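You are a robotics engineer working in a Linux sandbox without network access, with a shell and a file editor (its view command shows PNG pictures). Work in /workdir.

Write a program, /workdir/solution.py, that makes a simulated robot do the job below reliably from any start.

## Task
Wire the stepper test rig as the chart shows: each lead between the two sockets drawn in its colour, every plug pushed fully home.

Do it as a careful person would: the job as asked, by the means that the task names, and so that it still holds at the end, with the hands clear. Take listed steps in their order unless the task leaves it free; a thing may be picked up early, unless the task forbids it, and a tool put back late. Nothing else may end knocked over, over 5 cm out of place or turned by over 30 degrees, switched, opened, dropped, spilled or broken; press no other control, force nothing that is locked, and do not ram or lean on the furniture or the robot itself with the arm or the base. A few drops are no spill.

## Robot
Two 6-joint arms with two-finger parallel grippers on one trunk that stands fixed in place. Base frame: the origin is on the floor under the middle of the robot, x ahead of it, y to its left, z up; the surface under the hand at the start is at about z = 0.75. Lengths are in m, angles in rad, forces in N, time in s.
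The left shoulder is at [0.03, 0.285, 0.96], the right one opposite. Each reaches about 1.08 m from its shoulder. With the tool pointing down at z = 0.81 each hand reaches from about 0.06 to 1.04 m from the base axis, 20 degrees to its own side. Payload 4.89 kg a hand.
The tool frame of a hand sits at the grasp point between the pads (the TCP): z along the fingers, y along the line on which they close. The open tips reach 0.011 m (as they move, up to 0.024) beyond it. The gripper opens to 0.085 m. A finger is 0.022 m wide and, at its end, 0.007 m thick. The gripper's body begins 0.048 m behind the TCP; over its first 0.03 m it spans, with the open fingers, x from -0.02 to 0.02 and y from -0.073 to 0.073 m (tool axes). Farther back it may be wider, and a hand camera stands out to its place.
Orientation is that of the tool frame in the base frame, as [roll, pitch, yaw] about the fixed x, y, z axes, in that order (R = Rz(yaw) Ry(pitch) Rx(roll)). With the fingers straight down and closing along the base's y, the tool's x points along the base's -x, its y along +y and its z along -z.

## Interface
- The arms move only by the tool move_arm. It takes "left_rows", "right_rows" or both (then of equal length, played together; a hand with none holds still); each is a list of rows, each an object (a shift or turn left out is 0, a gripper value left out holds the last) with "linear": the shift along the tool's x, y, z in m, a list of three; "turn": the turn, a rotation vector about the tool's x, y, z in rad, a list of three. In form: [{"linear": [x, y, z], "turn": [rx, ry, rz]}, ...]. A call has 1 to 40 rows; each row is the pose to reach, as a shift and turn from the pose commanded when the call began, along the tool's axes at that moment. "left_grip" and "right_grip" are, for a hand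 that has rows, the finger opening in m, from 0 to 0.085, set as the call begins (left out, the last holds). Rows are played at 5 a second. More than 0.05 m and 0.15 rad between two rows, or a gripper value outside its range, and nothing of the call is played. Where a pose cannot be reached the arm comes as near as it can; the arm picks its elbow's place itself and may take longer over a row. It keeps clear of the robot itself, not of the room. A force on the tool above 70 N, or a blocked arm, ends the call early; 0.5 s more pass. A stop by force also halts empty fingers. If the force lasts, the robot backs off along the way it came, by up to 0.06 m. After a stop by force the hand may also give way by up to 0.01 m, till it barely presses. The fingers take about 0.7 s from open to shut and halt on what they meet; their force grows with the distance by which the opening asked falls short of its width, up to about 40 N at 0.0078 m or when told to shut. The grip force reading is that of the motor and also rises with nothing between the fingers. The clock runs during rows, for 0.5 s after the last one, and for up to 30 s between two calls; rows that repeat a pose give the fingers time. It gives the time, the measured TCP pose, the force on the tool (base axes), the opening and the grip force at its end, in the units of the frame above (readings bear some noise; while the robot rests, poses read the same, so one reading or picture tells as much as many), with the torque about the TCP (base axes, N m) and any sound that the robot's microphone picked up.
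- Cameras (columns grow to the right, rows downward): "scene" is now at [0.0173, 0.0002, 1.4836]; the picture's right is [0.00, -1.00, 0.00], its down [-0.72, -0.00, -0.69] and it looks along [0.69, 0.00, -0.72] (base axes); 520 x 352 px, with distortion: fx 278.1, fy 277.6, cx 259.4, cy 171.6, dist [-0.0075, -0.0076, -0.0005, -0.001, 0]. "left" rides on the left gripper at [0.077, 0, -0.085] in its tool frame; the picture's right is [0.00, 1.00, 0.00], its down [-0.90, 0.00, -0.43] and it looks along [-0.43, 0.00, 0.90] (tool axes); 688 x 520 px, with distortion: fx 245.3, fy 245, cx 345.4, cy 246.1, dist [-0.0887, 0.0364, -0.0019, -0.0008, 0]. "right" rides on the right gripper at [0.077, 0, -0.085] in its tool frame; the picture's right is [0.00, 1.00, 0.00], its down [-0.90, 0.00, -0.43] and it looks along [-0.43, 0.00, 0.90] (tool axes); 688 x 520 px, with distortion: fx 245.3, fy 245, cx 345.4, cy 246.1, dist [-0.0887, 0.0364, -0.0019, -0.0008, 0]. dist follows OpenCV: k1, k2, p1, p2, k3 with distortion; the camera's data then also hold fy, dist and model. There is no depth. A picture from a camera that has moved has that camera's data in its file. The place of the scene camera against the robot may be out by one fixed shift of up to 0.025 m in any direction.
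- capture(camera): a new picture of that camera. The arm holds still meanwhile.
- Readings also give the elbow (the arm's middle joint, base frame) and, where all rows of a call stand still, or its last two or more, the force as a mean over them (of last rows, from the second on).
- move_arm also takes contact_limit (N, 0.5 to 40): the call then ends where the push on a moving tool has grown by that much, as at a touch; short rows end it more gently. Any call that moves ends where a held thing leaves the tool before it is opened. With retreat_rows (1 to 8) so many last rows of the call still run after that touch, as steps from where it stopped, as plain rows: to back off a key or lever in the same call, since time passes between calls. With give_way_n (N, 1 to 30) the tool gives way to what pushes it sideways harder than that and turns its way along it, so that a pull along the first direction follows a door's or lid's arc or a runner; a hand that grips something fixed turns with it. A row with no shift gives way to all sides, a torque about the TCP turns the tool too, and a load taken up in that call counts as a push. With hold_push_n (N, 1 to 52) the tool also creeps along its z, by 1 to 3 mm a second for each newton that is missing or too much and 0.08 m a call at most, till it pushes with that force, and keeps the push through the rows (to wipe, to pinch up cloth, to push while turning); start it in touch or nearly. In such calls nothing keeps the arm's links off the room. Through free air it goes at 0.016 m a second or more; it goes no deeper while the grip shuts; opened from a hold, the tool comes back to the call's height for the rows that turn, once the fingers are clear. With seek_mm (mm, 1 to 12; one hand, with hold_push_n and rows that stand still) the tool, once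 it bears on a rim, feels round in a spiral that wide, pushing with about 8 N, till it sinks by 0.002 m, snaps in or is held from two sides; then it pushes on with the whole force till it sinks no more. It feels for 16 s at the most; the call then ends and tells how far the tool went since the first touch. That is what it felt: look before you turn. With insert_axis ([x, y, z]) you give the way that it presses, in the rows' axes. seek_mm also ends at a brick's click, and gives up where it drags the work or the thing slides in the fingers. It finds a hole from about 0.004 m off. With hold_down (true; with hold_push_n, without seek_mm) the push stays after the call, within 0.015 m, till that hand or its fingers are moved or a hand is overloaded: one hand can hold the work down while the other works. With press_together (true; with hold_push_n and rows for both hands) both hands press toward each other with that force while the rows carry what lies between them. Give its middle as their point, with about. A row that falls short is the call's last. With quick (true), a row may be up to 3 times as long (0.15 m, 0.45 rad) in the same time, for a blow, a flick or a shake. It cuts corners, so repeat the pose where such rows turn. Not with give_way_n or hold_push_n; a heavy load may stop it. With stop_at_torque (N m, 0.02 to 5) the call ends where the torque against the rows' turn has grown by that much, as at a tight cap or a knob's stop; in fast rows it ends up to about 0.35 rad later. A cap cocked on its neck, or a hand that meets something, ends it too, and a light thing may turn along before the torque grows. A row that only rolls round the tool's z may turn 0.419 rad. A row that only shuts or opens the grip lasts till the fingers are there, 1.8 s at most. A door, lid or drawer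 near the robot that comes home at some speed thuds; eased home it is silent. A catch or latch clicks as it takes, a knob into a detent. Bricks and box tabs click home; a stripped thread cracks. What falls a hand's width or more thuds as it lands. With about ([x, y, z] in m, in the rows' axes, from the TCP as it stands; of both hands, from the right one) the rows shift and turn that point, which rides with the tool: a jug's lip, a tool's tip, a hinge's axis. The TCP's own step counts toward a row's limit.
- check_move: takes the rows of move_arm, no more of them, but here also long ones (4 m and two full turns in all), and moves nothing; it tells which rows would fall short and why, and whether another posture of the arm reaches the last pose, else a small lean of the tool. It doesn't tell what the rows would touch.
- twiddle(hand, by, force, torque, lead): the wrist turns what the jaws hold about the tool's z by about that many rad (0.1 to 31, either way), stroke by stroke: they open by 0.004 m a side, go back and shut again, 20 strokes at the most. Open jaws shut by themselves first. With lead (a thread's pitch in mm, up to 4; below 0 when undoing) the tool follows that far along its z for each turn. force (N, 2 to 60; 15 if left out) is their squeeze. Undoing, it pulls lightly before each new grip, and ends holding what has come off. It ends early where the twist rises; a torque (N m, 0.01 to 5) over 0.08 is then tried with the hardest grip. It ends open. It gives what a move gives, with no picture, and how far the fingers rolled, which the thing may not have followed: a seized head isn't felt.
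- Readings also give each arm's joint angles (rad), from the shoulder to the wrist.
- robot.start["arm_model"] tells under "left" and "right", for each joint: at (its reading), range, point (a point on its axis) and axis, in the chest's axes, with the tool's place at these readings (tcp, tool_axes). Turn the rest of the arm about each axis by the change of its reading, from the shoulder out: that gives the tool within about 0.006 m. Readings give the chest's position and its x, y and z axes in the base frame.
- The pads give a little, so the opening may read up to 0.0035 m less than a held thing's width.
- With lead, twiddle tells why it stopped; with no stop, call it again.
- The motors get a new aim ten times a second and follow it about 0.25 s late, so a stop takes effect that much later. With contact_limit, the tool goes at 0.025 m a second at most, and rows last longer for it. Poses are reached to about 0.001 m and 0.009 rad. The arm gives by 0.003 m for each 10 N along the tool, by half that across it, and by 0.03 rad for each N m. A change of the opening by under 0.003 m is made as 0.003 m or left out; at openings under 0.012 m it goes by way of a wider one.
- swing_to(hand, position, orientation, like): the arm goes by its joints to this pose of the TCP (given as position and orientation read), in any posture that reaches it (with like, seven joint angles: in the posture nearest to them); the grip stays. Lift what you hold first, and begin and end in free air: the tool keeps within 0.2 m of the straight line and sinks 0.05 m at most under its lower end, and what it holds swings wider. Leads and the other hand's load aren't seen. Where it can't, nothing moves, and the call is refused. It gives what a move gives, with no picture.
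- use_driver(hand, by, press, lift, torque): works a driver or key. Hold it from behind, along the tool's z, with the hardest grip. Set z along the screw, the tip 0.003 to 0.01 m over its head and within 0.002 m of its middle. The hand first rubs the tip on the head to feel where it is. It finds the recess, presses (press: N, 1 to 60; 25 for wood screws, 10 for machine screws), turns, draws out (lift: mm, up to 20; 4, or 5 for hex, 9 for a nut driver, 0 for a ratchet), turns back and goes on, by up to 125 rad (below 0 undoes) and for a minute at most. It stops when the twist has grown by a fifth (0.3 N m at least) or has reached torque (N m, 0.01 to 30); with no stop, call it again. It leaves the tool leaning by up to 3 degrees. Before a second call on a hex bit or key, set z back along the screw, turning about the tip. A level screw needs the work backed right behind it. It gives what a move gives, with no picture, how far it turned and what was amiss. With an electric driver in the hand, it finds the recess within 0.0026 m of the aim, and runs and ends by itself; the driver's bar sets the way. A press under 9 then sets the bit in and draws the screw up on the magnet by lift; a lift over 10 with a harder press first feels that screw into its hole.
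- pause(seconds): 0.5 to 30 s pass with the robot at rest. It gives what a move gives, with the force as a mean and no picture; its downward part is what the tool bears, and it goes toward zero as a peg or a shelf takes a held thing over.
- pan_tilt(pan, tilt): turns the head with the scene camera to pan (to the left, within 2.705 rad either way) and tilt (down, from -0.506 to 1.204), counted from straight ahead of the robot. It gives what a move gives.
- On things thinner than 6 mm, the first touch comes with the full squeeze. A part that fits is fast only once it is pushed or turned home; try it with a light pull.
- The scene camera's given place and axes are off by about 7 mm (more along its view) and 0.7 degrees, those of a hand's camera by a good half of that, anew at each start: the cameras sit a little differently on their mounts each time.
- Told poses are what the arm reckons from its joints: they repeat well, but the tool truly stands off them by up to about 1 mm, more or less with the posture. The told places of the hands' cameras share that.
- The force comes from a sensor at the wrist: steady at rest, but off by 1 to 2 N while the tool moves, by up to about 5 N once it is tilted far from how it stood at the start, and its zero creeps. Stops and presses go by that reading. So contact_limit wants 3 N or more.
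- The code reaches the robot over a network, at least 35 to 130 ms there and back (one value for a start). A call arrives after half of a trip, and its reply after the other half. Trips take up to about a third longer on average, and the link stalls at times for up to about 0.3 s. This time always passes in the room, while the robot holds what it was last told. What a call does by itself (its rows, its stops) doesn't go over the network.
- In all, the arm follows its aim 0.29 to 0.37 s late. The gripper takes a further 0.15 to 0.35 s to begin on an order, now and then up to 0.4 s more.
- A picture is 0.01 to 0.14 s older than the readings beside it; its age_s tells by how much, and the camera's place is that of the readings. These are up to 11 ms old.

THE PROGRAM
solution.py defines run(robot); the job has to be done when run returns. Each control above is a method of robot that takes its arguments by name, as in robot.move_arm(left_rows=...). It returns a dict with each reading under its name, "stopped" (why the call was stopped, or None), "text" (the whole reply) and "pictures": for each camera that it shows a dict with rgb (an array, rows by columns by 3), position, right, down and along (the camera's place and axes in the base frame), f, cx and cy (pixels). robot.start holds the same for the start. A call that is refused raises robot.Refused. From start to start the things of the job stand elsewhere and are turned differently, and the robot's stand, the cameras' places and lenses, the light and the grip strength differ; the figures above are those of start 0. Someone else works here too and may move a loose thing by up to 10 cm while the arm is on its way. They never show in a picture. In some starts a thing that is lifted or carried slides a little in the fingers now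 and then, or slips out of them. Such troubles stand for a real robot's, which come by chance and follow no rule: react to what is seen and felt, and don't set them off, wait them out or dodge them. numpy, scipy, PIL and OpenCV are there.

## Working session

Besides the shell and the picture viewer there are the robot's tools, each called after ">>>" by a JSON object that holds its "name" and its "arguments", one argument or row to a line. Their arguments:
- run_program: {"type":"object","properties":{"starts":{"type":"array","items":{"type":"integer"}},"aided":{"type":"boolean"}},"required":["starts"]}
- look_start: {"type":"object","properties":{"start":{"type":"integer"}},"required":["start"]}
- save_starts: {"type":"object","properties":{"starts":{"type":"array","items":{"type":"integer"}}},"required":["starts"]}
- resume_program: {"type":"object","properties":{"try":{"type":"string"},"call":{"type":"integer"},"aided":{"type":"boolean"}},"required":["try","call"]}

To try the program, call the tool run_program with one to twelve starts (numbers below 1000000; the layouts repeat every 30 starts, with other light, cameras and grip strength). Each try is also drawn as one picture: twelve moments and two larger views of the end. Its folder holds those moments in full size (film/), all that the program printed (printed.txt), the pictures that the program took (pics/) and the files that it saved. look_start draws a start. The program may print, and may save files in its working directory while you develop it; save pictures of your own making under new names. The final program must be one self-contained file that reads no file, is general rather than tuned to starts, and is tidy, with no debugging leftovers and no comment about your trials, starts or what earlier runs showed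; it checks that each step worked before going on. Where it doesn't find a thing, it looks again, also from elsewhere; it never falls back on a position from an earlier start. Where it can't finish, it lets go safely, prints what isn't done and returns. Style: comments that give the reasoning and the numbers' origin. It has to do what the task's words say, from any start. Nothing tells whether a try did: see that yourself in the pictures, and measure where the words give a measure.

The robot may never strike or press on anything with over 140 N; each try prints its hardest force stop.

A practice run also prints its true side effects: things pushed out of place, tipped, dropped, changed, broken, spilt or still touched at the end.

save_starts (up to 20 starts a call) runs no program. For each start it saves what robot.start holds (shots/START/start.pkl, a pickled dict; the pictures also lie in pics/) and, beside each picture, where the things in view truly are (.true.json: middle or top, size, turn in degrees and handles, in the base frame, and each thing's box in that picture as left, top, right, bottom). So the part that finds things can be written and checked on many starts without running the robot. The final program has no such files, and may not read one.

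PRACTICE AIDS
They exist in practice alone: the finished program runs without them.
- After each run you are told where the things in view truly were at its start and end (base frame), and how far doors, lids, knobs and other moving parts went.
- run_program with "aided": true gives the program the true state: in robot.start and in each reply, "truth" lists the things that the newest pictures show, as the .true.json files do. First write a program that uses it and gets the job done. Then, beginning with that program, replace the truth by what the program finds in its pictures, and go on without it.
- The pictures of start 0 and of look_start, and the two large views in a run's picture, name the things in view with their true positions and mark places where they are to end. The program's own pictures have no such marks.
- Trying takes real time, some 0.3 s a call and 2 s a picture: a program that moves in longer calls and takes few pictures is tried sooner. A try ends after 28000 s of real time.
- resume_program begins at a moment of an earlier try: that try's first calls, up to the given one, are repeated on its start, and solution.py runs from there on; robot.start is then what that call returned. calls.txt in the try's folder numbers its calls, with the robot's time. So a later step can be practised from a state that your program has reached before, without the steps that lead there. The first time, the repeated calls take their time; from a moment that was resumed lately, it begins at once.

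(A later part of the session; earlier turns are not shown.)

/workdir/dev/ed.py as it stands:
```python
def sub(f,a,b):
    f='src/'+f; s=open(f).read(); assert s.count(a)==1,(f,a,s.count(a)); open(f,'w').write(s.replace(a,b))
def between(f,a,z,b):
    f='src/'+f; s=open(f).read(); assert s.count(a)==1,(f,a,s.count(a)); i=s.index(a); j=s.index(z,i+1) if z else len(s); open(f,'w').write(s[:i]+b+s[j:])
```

```bash
cd /workdir && PYTHONPATH=dev python3 - <<'E'
from ed import *
between('p3_plugs.py',"    # In neutral light the mat's blue is 0.92","    return greenish &",
"""    # In neutral light the mat's blue is about 0.9 of its green. The mat is the least blue of the teal and
    # blue things in view, so a low percentile of their ratios gives the camera's cast, which is taken out.
    ratios = (blue / green)[greenish]
    blue = blue * 0.90 / np.percentile(np.r_[ratios[(ratios > 0.74) & (ratios < 1.08)], 0.90], 15)
""")
E
sed -n 1,20p src/p3_plugs.py; cat dev/t33.py; dev/build.sh final; awk 'length>116' solution.py | wc -l
```

```text
# ---------------------------------------------------------------- mat and plugs

Plug = namedtuple("Plug", "middle yaw score")
# From near by a plug scores over 0.8, while a bight of raised cord stays under this.
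SURE = 0.6


def mat_pixels(rgb):
    """The mat's teal: much less red than green, and nearly as much blue."""
    red, green, blue = (cv2.GaussianBlur(rgb, (0, 0), 1.0) + 4).transpose(2, 0, 1)
    greenish = green > 1.22 * red
    # In neutral light the mat's blue is about 0.9 of its green. The mat is the least blue of the teal and
    # blue things in view, so a low percentile of their ratios gives the camera's cast, which is taken out.
    ratios = (blue / green)[greenish]
    blue = blue * 0.90 / np.percentile(np.r_[ratios[(ratios > 0.74) & (ratios < 1.08)], 0.90], 15)
    return greenish & (blue > 1.08 * red) & (blue < 1.03 * green) & (blue > 0.78 * green)


class Mat:
    """The mat that the leads lie on. Its yaw is the heading across it, away from the robot."""
exec(open('dev/lib.py').read())
src=open('/tmp/p3_old.py').read(); exec(src[src.index('def mat_pixels'):src.index('class Mat:')]); old=mat_pixels
def mk(q,nom,lo,hi):
    def f(rgb):
        red, green, blue = (cv2.GaussianBlur(rgb, (0, 0), 1.0) + 4).transpose(2, 0, 1)
        greenish = green > 1.22 * red
        ratios = (blue / green)[greenish]
        blue = blue * nom / np.percentile(np.r_[ratios[(ratios>lo)&(ratios<hi)], nom],q)
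        return greenish & (blue > 1.08 * red) & (blue < 1.03 * green) & (blue > 0.78 * green)
    return f
Fs={'old':old,'q15':mk(15,0.90,0.74,1.08),'q25':mk(25,0.91,0.74,1.08)}
V=[(View(pickle.load(open(r+'/start.pkl','rb'))['pictures']['scene']),0.06) for r in sorted(glob.glob('shots/*'))]
H=[]
for run in sorted(glob.glob('runs/03[34]_start*')+glob.glob('runs/018_start*')):
    S=load(run[5:],90); H+=[(view(s),0.012) for s in S if s['rig'] is not None and s['position'][2]>1.08 and s['call']>18][::10]
for name,set_ in (('scene',V),('hand',H)):
  base=None
  for cast in ((1,1,1),(1,1,.87),(1,1,1.1),(1.08,1,.92),(.9,1,1.06)):
    res=[]
    for f in Fs.values():
        mat_pixels=f; r=[]
        for v,tol in set_:
            keep=v.rgb; v.rgb=np.minimum(keep*np.float32(cast),255); r.append(find_mat(v,tol)); v.rgb=keep
        res.append(r)
    base=base or res[0]
    print(name,cast,len(set_),*[f'{k}: missed {sum(m is None for m in r)} shift {max(np.linalg.norm(m.middle-b.middle) for m,b in zip(r,base) if m and b)*1000:.1f};' for k,r in zip(Fs,res)])
1403 final.py
0
```

```bash
cd /workdir && cat src/p0_head.py src/p1*.py src/p2*.py
```

```text
"""Wire the stepper test rig as its chart shows.

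One hand does the whole job. It reads the chart, then measures the row of sockets from several
directions, which also calibrates its camera. A plugged lead hangs over the front of the mat,
so leads that it would cover are first drawn back, and a lead that lies far from its sockets
is walked there along the back of the mat, one plug at a time. Each plug is pushed in until
it snaps, and at the end every socket is inspected.
"""
import re
from collections import Counter, namedtuple
from itertools import product, repeat

import cv2
import numpy as np
from scipy.ndimage import map_coordinates
from scipy.optimize import least_squares, linear_sum_assignment, minimize
from scipy.spatial.distance import cdist
from scipy.spatial.transform import Rotation

# Sizes of the equipment in m, measured in calibrated hand-camera pictures and by touch.
TABLE_Z = 0.750
MAT_Z = TABLE_Z + 0.006
MAT_SIZE = np.array([0.25, 0.56])
SOCKET_Z = TABLE_Z + 0.050
SOCKET_RADIUS = 0.0072
BOX_TOP_Z = TABLE_Z + 0.125
RIG_HALF_LENGTH = 0.33
SOCKET_NAMES = ("SUPPLY -", "SUPPLY +", "AMMETER IN", "AMMETER OUT", "DRIVER V+", "DRIVER GND",
                "DRIVER A", "DRIVER B", "DRIVER C", "DRIVER D",
                "MOTOR 1", "MOTOR 2", "MOTOR 3", "MOTOR 4")
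# How far each of these lies to the left of the row's middle.
SOCKET_LEFT = np.array([286, 248, 170.5, 132.5, 65, 29, -7, -43, -79, -115,
                        -175, -211, -247, -283]) / 1000
# A plug is a square body with a pin in front and a conical sleeve behind. Its place is the
# middle of the body.
BODY_HALF, BODY_HALF_WIDTH, PIN, SLEEVE = 0.0145, 0.006, 0.018, 0.012
TIP = BODY_HALF + PIN

# The hand camera's place in the tool frame, and how far it looks in toward the fingers.
CAMERA, CAMERA_TILT = np.array([0.077, 0.0, -0.085]), np.radians(25.5)
# The farthest that the fingers reach, on the side that faces the camera.
FINGERTIP = np.array([0.011, 0.0, 0.026])
# The hand leans back by TILT, so that its body stays clear of the rig's boxes when a plug goes
# home; LEAST_TILT still leaves 5 mm. Other leans, in order of choice, serve at the arm's limits.
TILT, LEAST_TILT = np.radians([15, 5])
TILTS = np.radians([15, 20, 25, 10, 5, 0, -5, -10, -15, -20])
# The fingertips clear the mat by about 1.5 mm with the TCP this far above a plug's axis.
# Holding the plug 7 mm behind its middle leaves 5 mm between the fingers and the panel.
GRASP_ABOVE, GRASP_BEHIND = 0.0212, 0.007
# The wrist lies this far behind the TCP. Near the table it can be this near to the shoulder's
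# upright axis and this far from it, and turn the hand this far aside (found with check_move).
WRIST, WRIST_RANGE, MOST_YAW = 0.242, (0.282, 0.915), np.radians(110)
# Moves are planned with this to spare, as a plug's place in the overview is less exact.
SLACK = 0.003
# 7 mm of play on each side of a plug, and as much to a plug in the next socket.
OPENING, NARROW_OPENING = 0.026, 0.019
# How far from a plug's axis a finger may come down, in order of choice. It is 22 mm wide, and
# flares to 11 mm thick at the height of a neighbouring plug's top.
FINGER_GAPS, FINGER_WIDTH, FINGER_THICKNESS = (0.013, 0.0095, 0.008), 0.022, 0.011
# Corners of the fingers, knuckles, gripper body and camera, in the tool frame.
HAND_OUTLINE = np.array([(x, side * y, z) for side in (-1, 1) for xs, y, z in (
    ((-0.012, 0.012), 0.022, 0.024), ((-0.015, 0.015), 0.040, -0.015), ((-0.020, 0.020), 0.073, -0.048),
    ((-0.020, 0.020), 0.073, -0.078), ((-0.040, 0.040), 0.040, -0.080), ((0.050, 0.105), 0.030, -0.060))
    for x in xs])
# The arm gives by 1 mm for each 2.7 N of push on a plug.
STIFFNESS = 2700.0
# A plugged lead hangs out to 0.22 m from the panel, so waiting plugs are laid down behind that.
BACK_ROW = 0.255
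# A plug laid more than this behind its partner is turned askew by the bend of the cord.
BACK_STEP = 0.09
# The cord is 0.36 m long. With its bends, plugs SPAN apart do not yet drag one another, and
# at STRIDE they hardly turn one another. A plug swung round at ARC lifts the cord off the mat.
SPAN, STRIDE, ARC = 0.325, 0.22, 0.20

# The chart's inks as red, green and blue fractions of the paper round them.
CHART_INKS = {"black": (0.33, 0.32, 0.31), "red": (0.83, 0.36, 0.33), "orange": (0.94, 0.69, 0.39),
              "yellow": (0.96, 0.88, 0.38), "green": (0.35, 0.73, 0.46), "blue": (0.35, 0.52, 0.81),
              "white": (0.99, 0.99, 0.99)}
# Mean and spread of log(red / green) and log(blue / green), less the mat's own values in the
# same picture, which cancels the light's colour. Black and white are told apart by brightness.
# Blur mixes a thin cord with the ground, so the warm colours have a second, paler entry.
HUES = {"red": ((1.40, -0.04, 0.28, 0.14), (0.90, -0.02, 0.16, 0.10)),
        "orange": ((0.92, -1.10, 0.13, 0.35), (0.72, -0.45, 0.12, 0.16)),
        "yellow": ((0.50, -1.00, 0.10, 0.35), (0.41, -0.55, 0.08, 0.16)),
        "green": ((-0.66, -0.48, 0.20, 0.12),), "blue": ((-0.28, 0.65, 0.18, 0.16),),
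        "grey": ((0.41, 0.03, 0.13, 0.10),), "mat": ((0.0, 0.0, 0.13, 0.10),)}
# The hues that a lead's blurred rim passes through on the way to the mat's.
RIMS = {"red": ("black", "white"), "orange": ("yellow", "black", "white"), "yellow": ("black", "white")}


# ---------------------------------------------------------------- geometry and pictures

UP = np.array([0.0, 0.0, 1.0])


def heading(yaw):
    return np.array([np.cos(yaw), np.sin(yaw), 0.0])


def leftward(yaw):
    return heading(yaw + np.pi / 2)


def wrapped(angle):
    return (angle + np.pi) % (2 * np.pi) - np.pi


def ramp(values, zero, one):
    return np.clip((values - zero) / (one - zero), 0, 1)


def tool_axes(yaw, tilt):
    """Fingers down, their tips swung by tilt toward the heading yaw; the camera trails behind."""
    return Rotation.from_euler("yz", [-tilt, yaw]).as_matrix() @ np.diag([-1.0, 1.0, -1.0])


def camera_pose(target, yaw, tilt, distance, rise):
    """A hand pose that shows target from this distance, by the angle rise above the camera's
    axis and so clear of the fingers."""
    axes, sight = tool_axes(yaw, tilt), CAMERA_TILT - rise
    return target - axes @ (CAMERA + distance * np.array([-np.sin(sight), 0, np.cos(sight)])), axes


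def disc(radius):
    size = 2 * int(radius) + 1
    return cv2.getStructuringElement(cv2.MORPH_ELLIPSE, (size, size))


class View:
    """A picture and the camera that took it. mount is the correction to the camera's told
    pose: a shift and a rotation vector in the camera's own axes."""

    def __init__(self, picture, mount=(0, 0, 0, 0, 0, 0)):
        self.rgb = np.asarray(picture["rgb"], np.float32)
        self.dist = np.array(picture.get("dist", np.zeros(5)), float)
        self.matrix = np.array([[picture["f"], 0, picture["cx"]],
                                [0, picture.get("fy", picture["f"]), picture["cy"]], [0, 0, 1.0]])
        self.told = (np.array(picture["position"], float),
                     np.column_stack([picture["right"], picture["down"], picture["along"]]))
        self.set_mount(mount)

    def set_mount(self, mount):
        position, axes = self.told
        self.position = position + axes @ np.asarray(mount[:3], float)
        self.axes = axes @ Rotation.from_rotvec(mount[3:6]).as_matrix()

    def project(self, points):
        """Pixels of base-frame points, in an array of any shape. Far outside the field of view
        the lens model folds back, so such points are sent off the picture."""
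        local = (np.asarray(points, float) - self.position) @ self.axes
        depth = np.maximum(local[..., 2], 1e-6)
        x, y = local[..., 0] / depth, local[..., 1] / depth
        r2 = np.minimum(x * x + y * y, 9.0)
        k1, k2, p1, p2, k3 = self.dist
        gain = 1 + r2 * (k1 + r2 * (k2 + r2 * k3))
        bent = np.stack([x * gain + 2 * p1 * x * y + p2 * (r2 + 2 * x * x),
                         y * gain + 2 * p2 * x * y + p1 * (r2 + 2 * y * y)], -1)
        pixels = bent * np.diag(self.matrix)[:2] + self.matrix[:2, 2]
        return np.where((r2 < 4.5)[..., None], pixels, -1000.0)

    def fingertip_row(self):
        """In a hand camera's picture, the gripper shows only below this row."""
        (position, axes), (x, _, z) = self.told, FINGERTIP - CAMERA
        across, along = np.sin(CAMERA_TILT), np.cos(CAMERA_TILT)
        return int(self.project(position + axes @ [0, -along * x - across * z, along * z - across * x])[1]) - 3

    def rays(self, pixels):
        flat = cv2.undistortPointsIter(np.asarray(pixels, float).reshape(-1, 1, 2), self.matrix,
                                       self.dist, None, None, (3, 30, 1e-6)).reshape(-1, 2)
        return np.column_stack([flat, np.ones(len(flat))]) @ self.axes.T

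    def on_plane(self, pixels, point, normal=UP):
        rays = self.rays(pixels)
        return self.position + rays * ((point - self.position) @ normal / (rays @ normal))[:, None]

    def sample(self, image, points, outside=0.0):
        """Values of an image of this view's size at a 2-D array of base-frame points."""
        pixels = self.project(points).astype(np.float32)
        return cv2.remap(image, pixels[..., 0], pixels[..., 1], cv2.INTER_LINEAR,
                         borderMode=cv2.BORDER_CONSTANT, borderValue=(outside,) * 4)


def grid(centre, row_axis, column_axis, half_rows, half_columns, step):
    """A 2-D array of points on a plane, with centre in its middle."""
    rows, columns = (np.arange(-round(half / step), round(half / step) + 1) * step
                     for half in (half_rows, half_columns))
    return centre + rows[:, None, None] * row_axis + columns[None, :, None] * column_axis


# ---------------------------------------------------------------- sockets and chart

def find_row(view, ink, radius, span):
    """Pixels of 14 round marks spaced like the sockets, and their mean contrast.

    ink is an image that is high on the marks, radius their size and span the least and
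    greatest length of the row, in pixels. Any two strong blobs are tried as marks near the
    two ends, under a range of foreshortenings. The hand camera hangs upside down, so the
    rig's left end is on the picture's right.
    """
    ink = cv2.undistort(ink, view.matrix, view.dist)
    blob = cv2.GaussianBlur(ink, (0, 0), 0.45 * radius) - cv2.GaussianBlur(ink, (0, 0), 1.2 * radius)
    # The weaker of the two curvatures tells a dot from a line or an edge.
    soft = cv2.GaussianBlur(ink, (0, 0), 0.7 * radius)
    xx, yy, xy = (cv2.Sobel(soft, cv2.CV_32F, *order) for order in ((2, 0), (0, 2), (1, 1)))
    roundness = (-(xx + yy) / 2 - np.hypot((xx - yy) / 2, xy)) * radius ** 2 / 4
    response = np.sqrt(np.clip(np.minimum(roundness, 2 * blob), 0, None))
    v, u = np.nonzero((response == cv2.dilate(response, disc(radius))) & (response > 0))
    peaks = np.column_stack([u, v])[np.argsort(-response[v, u])[:200]].astype(float)
    first, last = (peaks[i.ravel()] for i in np.indices((len(peaks),) * 2))
    run = first - last
    level = (run[:, 0] > 0.6 * span[0]) & (run[:, 0] < span[1]) & (abs(run[:, 1]) < 0.3 * run[:, 0])
    first, run = first[level], run[level]
    best, marks = 0.0, None
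    for (i, j), keystone in product(((0, 13), (1, 12), (2, 11), (3, 10)), np.arange(-0.3, 0.31, 0.02)):
        share = SOCKET_LEFT / np.ptp(SOCKET_LEFT)
        share = share / (1 + keystone * share)
        tried = first[:, None] - run[:, None] * ((share - share[i]) / (share[j] - share[i]))[:, None]
        score = map_coordinates(response, [tried[..., 1], tried[..., 0]], order=1).mean(1)
        length = tried[:, 0, 0] - tried[:, -1, 0]
        score[(length < span[0]) | (length > span[1])] = 0
        if len(score) and score.max() > best:
            best, marks = score.max(), tried[score.argmax()]
    if marks is None:
        return None, 0.0
    rays = np.column_stack([marks, np.ones(len(marks))]) @ np.linalg.inv(view.matrix).T
    return view.project(view.position + rays @ view.axes.T), best


class Rig:
    """The row of sockets: its middle, and the heading along which plugs go in."""

    def __init__(self, middle, yaw):
        self.middle, self.yaw = np.array(middle, float), yaw
        self.inward, self.left = heading(yaw), leftward(yaw)
        self.sockets = self.middle + SOCKET_LEFT[:, None] * self.left

    def before(self, points):
        """How far points lie in front of the panel."""
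        return (self.middle - points) @ self.inward

    def aside(self, points):
        """How far points lie to the left of the row's middle."""
        return (points - self.middle) @ self.left

    def at(self, aside, before, height):
        return np.r_[(self.middle + aside * self.left - before * self.inward)[:2], height]


def socket_ink(view):
    """Black and red socket rings are both darker in green and blue than any of the panels."""
    return -np.log(view.rgb[..., 1] + view.rgb[..., 2] + 30)


def measure_socket(view, ink, rig, index, reach):
    """Pixel of a socket's centre within reach of where it is expected, or None."""
    step, half = 0.0005, 0.0095
    radius = np.linalg.norm(grid(np.zeros(3), UP, rig.left, half, half, step), axis=2)
    ring = np.clip((SOCKET_RADIUS - radius) / 0.0015 + 0.5, 0, 1).astype(np.float32)
    # The metal bush in the middle glints, and the labels begin just outside: leave both out.
    used = ((radius > 0.004) & (radius <= half)).astype(np.float32)
    points = grid(rig.sockets[index], UP, rig.left, half + reach, half + reach, step)
    patch = view.sample(ink, points, np.nan)
    if np.isnan(patch).any():
        return None
    match = np.nan_to_num(cv2.matchTemplate(patch - patch.mean(), ring, cv2.TM_CCOEFF_NORMED, mask=used))
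    peak = np.array(np.unravel_index(match.argmax(), match.shape))
    if match.max() < 0.72 or peak.min() == 0 or peak.max() == len(match) - 1:
        return None
    near = match[peak[0] - 1:peak[0] + 2, peak[1] - 1:peak[1] + 2]
    fraction = [(a - c) / (2 * (a - 2 * b + c)) for a, b, c in (near[:, 1], near[1])]
    up, left = (peak + fraction - len(match) // 2) * step
    return view.project(rig.sockets[index] + up * UP + left * rig.left)


def spot_rig(view):
    """The rig's rough pose from one view of its front, or None."""
    marks, _ = find_row(view, socket_ink(view), 6.0, (350, 760))
    if marks is None:
        return None
    points = view.on_plane(marks, SOCKET_Z * UP)
    along, middle = np.polyfit(SOCKET_LEFT, points, 1)
    if abs(np.linalg.norm(along) - 1) > 0.1:
        return None
    return Rig(middle, np.arctan2(-along[0], along[1]))


def calibrate(views, rig):
    """Fit the rig's pose and the hand camera's mount to the sockets as seen from several
    directions. Returns both, or None if too few sockets agree."""
    inks = [socket_ink(view) for view in views]
    state = np.r_[np.zeros(6), rig.middle, rig.yaw]

    def misfit(state):
        sockets, errors = Rig(state[6:9], state[9]).sockets, []
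        for view, found in zip(views, seen):
            view.set_mount(state[:6])
            errors += [view.project(sockets[index]) - pixel for index, pixel in found]
        # Weak priors: the mount is out by about 4 mm and 0.007 rad, the row's height is known.
        priors = np.r_[state[:3] / 0.004, state[3:6] / 0.007, (state[8] - SOCKET_Z) / 0.002]
        return np.r_[np.ravel(errors), priors]

    for reach in (0.012, 0.006, 0.003):
        rig, seen = Rig(state[6:9], state[9]), []
        for view, ink in zip(views, inks):
            view.set_mount(state[:6])
            # Sockets seen at a grazing angle or behind the fingers would only mislead.
            rays = rig.sockets - view.position
            plain = (rays @ rig.inward > 0.4 * np.linalg.norm(rays, axis=1)) \
                & (view.project(rig.sockets)[:, 1] < view.fingertip_row() + 10)
            found = [(i, measure_socket(view, ink, rig, i, reach)) for i in np.nonzero(plain)[0]]
            seen.append([(i, pixel) for i, pixel in found if pixel is not None])
        if sum(len(found) >= 4 for found in seen) < 3:
            return None
        state = least_squares(misfit, state, loss="soft_l1", f_scale=0.7, x_scale=0.01).x
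    errors = np.linalg.norm(misfit(state)[:-7].reshape(-1, 2), axis=1)
    if np.median(errors) > 1.0 or len({i for found in seen for i, _ in found}) < 12:
        return None
    return Rig(state[6:9], state[9]), state[:6]


def ink_code(tints):
    """Tints as points on a unit sphere: colours round its equator by their hue, which blur and
    exposure change least, and black and white at the poles."""
    level = tints.mean(1, keepdims=True)
    strength = np.linalg.norm(tints - level, axis=1, keepdims=True)
    # Greys have a strength of under 0.05, and the palest colour one of 0.2.
    return (tints - level) / np.maximum(strength, 0.15) \
        + np.sign(level - 0.75) / np.sqrt(3) * ramp(strength, 0.15, 0.07)


def read_chart(view):
    """{colour: (left socket, right socket)} from the chart's row of coloured dots, or None.

    The chart draws the sockets in the order and spacing that they have on the rig.
    """
    soft = cv2.GaussianBlur(view.rgb, (0, 0), 0.7)
    paper = cv2.blur(cv2.morphologyEx(soft, cv2.MORPH_CLOSE, disc(12)), (15, 15))
    tint = soft / np.maximum(paper, 1)
    marks, _ = find_row(view, 1 - tint.min(2), 3.5, (170, 420))
    if marks is None:
        return None
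    dots = ink_code(np.array([cv2.getRectSubPix(tint, (3, 3), tuple(mark)).mean((0, 1)) for mark in marks]))
    names = np.array(2 * list(CHART_INKS))
    cost = cdist(dots, ink_code(np.array([CHART_INKS[name] for name in names])))
    sockets, chosen = linear_sum_assignment(cost ** 2)
    # Overexposure turns orange nearly as far as yellow, 0.4 rad. So a dot need only be roughly
    # of the colour that it was given, but must look more like its partner than like any other.
    likest = cdist(dots, dots).argsort(1)[:, :2]
    if cost[sockets, chosen].max() > 0.55 or (names[chosen[likest]] != names[chosen, None]).any():
        return None
    return {name: tuple(int(i) for i in sockets if names[chosen[i]] == name) for name in CHART_INKS}


class Panel:
    """The look of the rig's front in one view, by which the rig is found again once it has been
    shifted. This still works when plugs fill the sockets."""

    def __init__(self, view, rig):
        self.pattern = self.face(self.prepared(view), view, rig)

    @staticmethod
    def prepared(view):
        image = np.log(cv2.GaussianBlur(view.rgb, (0, 0), 1.0) + 20)
        # The nearly closed fingers cover the middle sixth of the picture's width.
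        middle, sixth = int(view.matrix[0, 2]), image.shape[1] // 6
        image[view.fingertip_row():, middle - sixth // 2:middle + sixth // 2] = np.nan
        return image

    @staticmethod
    def face(image, view, rig, sparse=1):
        # Only the band above the sockets is used, which plugs and cords do not hide.
        points = grid(rig.middle + 0.04 * UP, UP, rig.left, 0.036, RIG_HALF_LENGTH + 0.02, 0.002)
        return view.sample(image, points[::sparse, ::sparse], np.nan)

    def locate(self, view, rig):
        """The rig's likeliest pose in this view, given where it was last, and whether that is sure."""
        image = self.prepared(view)

        def moved(change):
            return Rig(rig.at(change[0], change[1], rig.middle[2]), rig.yaw + change[2] / RIG_HALF_LENGTH)

        def unlikeness(change, sparse=1):
            difference = self.face(image, view, moved(change), sparse) - self.pattern[::sparse, ::sparse]
            difference = difference[np.isfinite(difference)]
            if difference.size < 0.4 * self.pattern.size / sparse ** 2:
                return 1.0
            return np.mean(np.minimum(abs(difference - np.median(difference)), 0.5))

        def refined(change):
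            return minimize(unlikeness, change, method="Nelder-Mead", options={
                "initial_simplex": change + 0.004 * np.eye(4, 3) - 0.001, "xatol": 0.0001, "fatol": 0.001})

        # Noise, shade and the plugs' reflections make up to 0.05; a wrong pose makes 0.12 or more.
        result = refined(np.zeros(3))
        if result.fun > 0.08:
            steps = np.arange(-0.12, 0.121, 0.015)
            result = refined(np.array(min(product(steps, repeat=3), key=lambda change: unlikeness(change, 4))))
        return moved(result.x), result.fun <= 0.08
```

```bash
cd /workdir && sed -n 76,400p src/p3_plugs.py; ls src
```

```text
    """

    def __init__(self, view, rig, mat, middle, half_depth, half_width, step):
        self.view, self.mat, self.middle, self.step = view, mat, mat.resting(middle), step
        self.axes = np.array([-rig.left, -rig.inward])
        self.points = grid(self.middle, self.axes[1], self.axes[0], half_depth, half_width, step)
        soft = cv2.GaussianBlur(view.rgb, (0, 0), 0.7)
        teal = mat_pixels(view.rgb)
        reference = np.median(soft[teal] if teal.sum() > 500 else soft.reshape(-1, 3), 0)
        soft[view.fingertip_row():] = np.nan
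        rgb = view.sample(soft, self.points, np.nan)
        self.seen = ~np.isnan(rgb[..., 0]) & (rig.before(self.points) > 0.012)
        rgb = np.nan_to_num(rgb)
        red, blue, level = (log_colour(rgb) - log_colour(reference)).astype(np.float32).transpose(2, 0, 1)
        fit = {name: np.max([np.exp(-2 * np.hypot((red - a) / da, (blue - b) / db)) for a, b, da, db in hues], 0)
               for name, hues in HUES.items()}
        total = sum(fit.values()) + 1e-5
        self.share = {name: value / total * self.seen for name, value in fit.items()}
        self.split_grey(self.share.pop("grey"), self.share.pop("mat"), red, level)
        # With its red overexposed, an orange plug's top looks yellow, though its sides do not. It has
        # at most 1.15 times the mat's green; true yellow has 1.3 times, or is overexposed in that too.
        glare = (rgb[..., 0] > 240) & (rgb[..., 1] < min(1.22 * reference[1], 246)) & self.beside("orange", 0.009)
        self.share["orange"][glare] += self.share["yellow"][glare]
        self.share["yellow"][glare] = 0
        for name, rims in RIMS.items():
            for rim in rims:
                self.share[rim][self.beside(name, 0.003)] = 0

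    def beside(self, name, reach):
        """The places within reach of this colour."""
        return cv2.dilate((self.share[name] > 0.6).astype(np.uint8), disc(reach / self.step)) > 0

    def split_grey(self, grey, teal, red, level):
        """Sort grey into black, white and table; level is the log of the brightness."""
        def local(weights, size):
            blurred = [cv2.GaussianBlur(image, (0, 0), size / self.step) for image in (weights * level, weights)]
            return blurred[0] / (blurred[1] + 1e-3)

        # On the mat, anything grey is a lead. Glare makes black as bright as the mat and shade
        # makes white as dark, so the two are told apart by the mean over a plug's width.
        ground = local(teal, 0.012)
        bright = ramp(local(grey, 0.0025) - ground, 0.12, 0.25)
        # A blurred black edge is dark and slightly grey, unlike a shadow, which stays teal.
        edge = teal * ramp(level - ground, -0.05, -0.3) * ramp(red, 0.04, 0.14)
        # On the grey table, a lead has to stand out as something narrower than 24 mm.
        eye = self.view.position
        below = eye + (self.points - eye) * (MAT_Z - eye[2]) / (self.middle[2] - eye[2])
        outside = (abs(self.mat.offset(below)) - MAT_SIZE / 2).max(-1)
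        table, wide = self.seen & (outside > 0.004), disc(0.012 / self.step)
        rise = level - np.maximum(cv2.morphologyEx(np.where(table, level, np.float32(9)), cv2.MORPH_OPEN, wide),
                                  local(grey * table, 0.015))
        fall = cv2.morphologyEx(np.where(table, level, np.float32(-9)), cv2.MORPH_CLOSE, wide) - level
        on_mat = outside < -0.004
        self.share["white"] = grey * np.where(on_mat, bright, ramp(rise, 0.05, 0.15))
        self.share["black"] = np.where(on_mat, grey * (1 - bright) + edge,
                                       grey * np.where(table, ramp(fall, 0.25, 0.5), ramp(level - ground, 0, -0.2)))

    def pixels(self, points):
        """Where points at any height show in the plan."""
        eye = self.view.position
        flat = eye + (points - eye) * ((self.middle[2] - eye[2]) / (points[..., 2] - eye[2]))[..., None]
        return (flat - self.middle) @ self.axes.T / self.step + (np.array(self.seen.shape[::-1]) - 1) / 2

    def silhouette(self, parts):
        mask = np.zeros(self.seen.shape, np.uint8)
        for part in parts:
            cv2.fillConvexPoly(mask, cv2.convexHull(np.round(self.pixels(part) * 16).astype(np.int32)), 1, shift=4)
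        return mask > 0

    def agreement(self, share, middle, yaw):
        """How well a plug at this pose explains a colour: 1 if its outline is filled and the
        3 mm round it are empty. Summed over strips across the plug, so that it varies smoothly."""
        axes = np.array([heading(yaw), leftward(yaw)])[:, :2] @ self.axes[:, :2].T
        hulls = [cv2.convexHull((self.pixels(part) @ axes.T).astype(np.float32))[:, 0]
                 for part in plug_parts(middle, yaw)]
        start, end = hulls[2][:, 0].min(), hulls[0][:, 0].max()
        rim = 0.003 / self.step
        outward = rim * np.array([1, 3, 5]) / 6
        along = np.r_[np.linspace(start, end, 48)[1:] - (end - start) / 94, end + outward]
        low, high = np.full(50, np.inf), np.full(50, -np.inf)
        for hull in hulls:
            a, b = hull, np.roll(hull, -1, 0)
            t = (along[:, None] - a[:, 0]) / (b[:, 0] - a[:, 0] + 1e-9)
            across = np.where((t >= 0) & (t <= 1), a[:, 1] + t * (b[:, 1] - a[:, 1]), np.nan)
            low, high = np.fmin(low, np.fmin.reduce(across, 1)), np.fmax(high, np.fmax.reduce(across, 1))
        low[47:], high[47:] = low[44], high[44]
        inside = low[:, None] + (high - low)[:, None] * (np.arange(10) + 0.5) / 10
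        across = np.hstack([inside, low[:, None] - outward, high[:, None] + outward])
        pixels = np.stack([np.broadcast_to(along[:, None], across.shape), across], -1) @ axes
        values = map_coordinates(share, [pixels[..., 1], pixels[..., 0]], order=1)
        area = np.hstack([np.repeat((high - low)[:, None] / 10, 10, 1), np.full((50, 6), rim / 3)])
        own = np.zeros(area.shape, bool)
        own[:47, :10] = True
        return ((values * area)[own].sum() - (values * area)[~own].sum()) / area[own].sum()

    def values(self, image, points):
        pixels = self.pixels(points)
        return map_coordinates(image.astype(np.float32), [pixels[..., 1], pixels[..., 0]], order=1)

    def fit(self, share, middle, yaw):
        """The plug pose near this one that best explains a colour."""
        def pose(change):
            return middle + np.r_[change[:2] / 1000, 0], yaw + change[2] / 20

        result = minimize(lambda change: -self.agreement(share, *pose(change)), np.zeros(3),
                          method="Nelder-Mead", options={"initial_simplex": 2 * np.eye(4, 3) - 0.5,
                                                         "xatol": 0.1, "fatol": 0.002, "maxfev": 120})
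        middle, yaw = pose(result.x)
        # Farther out than the pin reaches, only the cord can cross a short arc behind the plug.
        arc = middle - (TIP + 0.008) * np.array([heading(yaw + turn) for turn in np.linspace(-0.4, 0.4, 21)])
        return Plug(middle, wrapped(yaw), -result.fun - 0.15 * (1 - self.values(share, arc).max()))

    def plugs(self, name, count):
        """Up to count loose plugs of this colour that are wholly in view, the plainest first."""
        share, found = self.share[name].copy(), []
        offsets = grid(np.zeros(3), self.axes[1], self.axes[0], 0.018, 0.018, self.step)
        turns = np.arange(12) * np.pi / 12
        bodies = [(abs(offsets @ heading(turn)) < BODY_HALF) & (abs(offsets @ leftward(turn)) < BODY_HALF_WIDTH)
                  for turn in turns]
        for _ in range(count + 2):
            filled = np.array([cv2.filter2D(share, -1, (body / body.sum()).astype(np.float32),
                                            borderType=cv2.BORDER_CONSTANT) for body in bodies])
            turn, row, column = np.unravel_index(filled.argmax(), filled.shape)
            if filled.max() < 0.5:
                break
            start = self.points[row, column]
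            start = self.view.on_plane(self.view.project(start), self.mat.resting(start))[0]
            # The sleeve and the cord tell which end is the back.
            plug = max((self.fit(share, start, turns[turn] + half) for half in (0, np.pi)),
                       key=lambda plug: plug.score)
            around = grid(plug.middle, heading(plug.yaw), leftward(plug.yaw), 0.028, 0.008, 0.004)
            if plug.score > 0.45 and self.values(self.seen, around).min() > 0.5:
                found.append(plug)
            covered = self.silhouette(plug_parts(plug.middle, plug.yaw)[:2]).astype(np.uint8)
            share[cv2.dilate(covered, disc(0.0015 / self.step)) > 0] = 0
        # Off the mat there are other dark and light things, such as the robot's own base.
        return sorted(found, key=lambda plug: (not self.mat.bears(plug.middle), -plug.score))[:count]

    def clearance(self, name):
        """For each place, the distance to the nearest other lead than this one."""
        own = cv2.dilate((self.share[name] > 0.5).astype(np.uint8), disc(0.004 / self.step))
        foreign = (sum(share for other, share in self.share.items() if other != name) > 0.6) & (own == 0)
        # A cord fills nearly half of a 9 mm square, a speck of noise much less.
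        foreign = cv2.blur(foreign.astype(np.float32), (round(0.009 / self.step),) * 2) > 0.2
        return cv2.distanceTransform((~foreign).astype(np.uint8), cv2.DIST_L2, 5) * self.step

    def stray_end(self, name, other):
        """Where to seek a plug of this lead that was not recognised, apart from its other end:
        at the thickest part of the lead, or else where its cord runs off the mat."""
        share = self.share[name] * (abs(self.mat.offset(self.points)) < MAT_SIZE / 2 + 0.08).all(-1)
        if other is not None:
            share[np.linalg.norm((self.points - other)[..., :2], axis=2) < 0.04] = 0
        # So blurred, a cord reaches 0.5 and a plug's body 0.95.
        thickness = cv2.GaussianBlur(share, (0, 0), 0.003 / self.step)
        if thickness.max() < 0.7:
            ahead, aside = self.mat.offset(self.points).transpose(2, 0, 1)
            outside = np.maximum(-ahead - MAT_SIZE[0] / 2, abs(aside) - MAT_SIZE[1] / 2)
            thickness = np.where(thickness > 0.3, outside, -1.0)
        return self.points[np.unravel_index(thickness.argmax(), thickness.shape)]

    def cord_holds(self, name, near):
        """The (middle, yaw) of straight stretches of this cord, the best first: those near to
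        this place and with room for the fingers on both sides."""
        offsets = grid(np.zeros(3), self.axes[1], self.axes[0], 0.025, 0.025, self.step)
        taken, holds = ((sum(self.share.values()) > 0.6) | ~self.seen).astype(np.float32), []
        distance = np.linalg.norm((self.points - near)[..., :2], axis=2)

        def mean(image, zone):
            return cv2.filter2D(image, -1, (zone / zone.sum()).astype(np.float32))

        for yaw in np.arange(16) * np.pi / 16:
            along, across = abs(offsets @ heading(yaw)), abs(offsets @ leftward(yaw))
            along = along < FINGER_WIDTH / 2 + 0.002
            straight = mean(self.share[name], along & (across < 0.0012)) > 0.65
            beside = mean(taken, along & (across > 0.005) & (across < NARROW_OPENING / 2 + 0.008))
            # Another cord under one finger covers a sixth of that ground, and costs 0.1 m.
            holds += zip((distance + 0.6 * beside)[straight], self.points[straight], repeat(yaw))
        return [hold[1:] for hold in sorted(holds, key=lambda hold: hold[0])]

    def finger_gaps(self, plug):
        """How far from this plug's axis the left and the right finger are to come down so that
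        they meet no other lead, or as little of one as may be; and whether both are clear."""
        own = self.silhouette(plug_parts(plug.middle, plug.yaw)).astype(np.uint8)
        clutter = (sum(self.share.values()) > 0.6) & (cv2.dilate(own, disc(0.003 / self.step)) == 0)
        ahead, left = heading(plug.yaw), leftward(plug.yaw)

        def is_clear(side, gap):
            half = (gap + FINGER_THICKNESS + 0.001 - BODY_HALF_WIDTH) / 2
            ground = grid(plug.middle + side * (BODY_HALF_WIDTH + half) * left, ahead, left,
                          FINGER_WIDTH / 2 + 0.002, half, 0.001)
            return self.values(clutter, ground).mean() < 0.02

        gaps = [next((gap for gap in FINGER_GAPS if is_clear(side, gap)), None) for side in (1, -1)]
        return [gap or FINGER_GAPS[-1] for gap in gaps], None not in gaps


def pin_error(view, middle, yaw):
    """How far a held plug's pin seems to begin and to end ahead of where it should, as seen
    from behind and above against a blank ground."""
    ahead = heading(yaw)
    points = grid(middle + 0.028 * ahead, ahead, leftward(yaw), 0.018, 0.0045, 0.00025)
    patch = np.log(view.sample(cv2.GaussianBlur(view.rgb, (0, 0), 0.6), points) + 15)
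    # The pin fills the middle 3 mm. The outer 1 mm on each side is on the body, but beside the pin.
    pin, sides = patch[:, 12:-12], (patch[:, :5].mean(1), patch[:, -5:].mean(1))
    # A reflection spoils only one side, so the weaker sign of the two counts.
    root = np.minimum(*(np.linalg.norm(side[8:] - side[:-8], axis=1) for side in sides))[:-40].argmax() + 4
    contrast = np.minimum(*(np.sqrt(np.mean((pin - side[:, None]) ** 2, (1, 2))) for side in sides))[root:]
    # Noise and shade make a contrast of up to 0.1; a pin that is fainter than that seems short.
    tip = root + np.cumsum(contrast - max(0.35 * contrast[:60].max(), 0.1)).argmax()
    # The body's upper edge hides the pin's true root.
    due = middle + np.array([BODY_HALF * ahead + 0.005 * UP, TIP * ahead + 0.0005 * UP])
    return (points[[root, tip], 0] - view.on_plane(view.project(due), middle)) @ ahead


p0_head.py
p1_view.py
p2_rig.py
p3_plugs.py
p4_hand.py
p5_job.py
p6_plan.py
```

```bash
cd /workdir && cat src/p4*.py
```

```text
# ---------------------------------------------------------------- the hand

class Trouble(Exception):
    """A step did not work. The hand is freed, and the job goes on from a fresh look."""


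class Hand:
    """One arm, steered by poses in the base frame. A pose is (TCP position, tool axes)."""

    def __init__(self, robot, side):
        self.robot, self.side, self.mount = robot, side, np.zeros(6)
        start = robot.start
        self.shoulder = np.array(start["chest position"]) \
            + np.array(start["arm_model"][side]["point"][0]) @ np.array(start["chest axes"])
        self.heard, self.bias = [], np.zeros(3)
        self.read(start)
        # The told places of the hand and of its camera disagree by up to 2 mm. Things are found
        # with the camera, so the hand's readings follow that, but for heights, which are from touch.
        self.bias[:2] = (start["pictures"][side]["position"] - self.position - self.axes @ CAMERA)[:2]
        self.read(start)

    def read(self, reply):
        self.position = reply[self.side + "_position"] + self.bias
        self.axes = Rotation.from_euler("xyz", reply[self.side + "_orientation"]).as_matrix()
        self.force = np.array(reply[self.side + "_ft_force"], float)
        self.width = reply[self.side + "_width"]
        self.stopped = reply.get("stopped")
        self.heard += re.findall(r"\b(snap|pop)\b", " ".join(re.findall(r"heard:.*", reply.get("text", ""))))

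    def play(self, rows, grip=None, **options):
        if grip is not None:
            options[self.side + "_grip"] = grip
        try:
            self.read(self.robot.move_arm(**{self.side + "_rows": rows}, **options))
        except self.robot.Refused as refusal:
            raise Trouble(f"a move was refused ({refusal})") from None

    def reaches(self, pose, slack=0.0):
        position, axes = pose
        distance = np.linalg.norm((position - WRIST * axes[:, 2] - self.shoulder)[:2])
        return WRIST_RANGE[0] + slack < distance < WRIST_RANGE[1] - slack

    def move(self, *poses, step=0.045, **options):
        """Go through the poses in straight lines, by step m a row at most. False if stopped."""
        path, (start, start_axes) = [], (self.position, self.axes)
        for end, end_axes in poses:
            turn = Rotation.from_matrix(start_axes.T @ end_axes).as_rotvec()
            # A row may turn by 0.15 rad for its 0.05 m; turns are slowed in that proportion.
            count = int(max(np.linalg.norm(end - start), np.linalg.norm(turn) / 3) / step) + 1
            path += [(start + part * (end - start), start_axes @ Rotation.from_rotvec(part * turn).as_matrix())
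                     for part in np.arange(1, count + 1) / count]
            start, start_axes = end, end_axes
        for first in range(0, len(path), 40):
            self.play([{"linear": ((position - self.position) @ self.axes).tolist(),
                        "turn": Rotation.from_matrix(self.axes.T @ axes).as_rotvec().tolist()}
                       for position, axes in path[first:first + 40]], **options)
            if self.stopped:
                return False
        return True

    def travel(self, *poses, **options):
        """A move through free air, which has to arrive."""
        if not self.move(*poses, **options) or np.linalg.norm(self.position - poses[-1][0]) > 0.015:
            raise Trouble(f"the hand did not arrive ({self.stopped or 'out of reach'})")

    def shifted(self, shift):
        return self.position + shift, self.axes

    def grip(self, width):
        self.play([{"linear": [0.0, 0.0, 0.0]}], grip=width)

    def look(self, pose=None, **options):
        if pose is not None:
            self.travel(pose, **options)
        return View(self.robot.capture(camera=self.side)["pictures"][self.side], self.mount)
```

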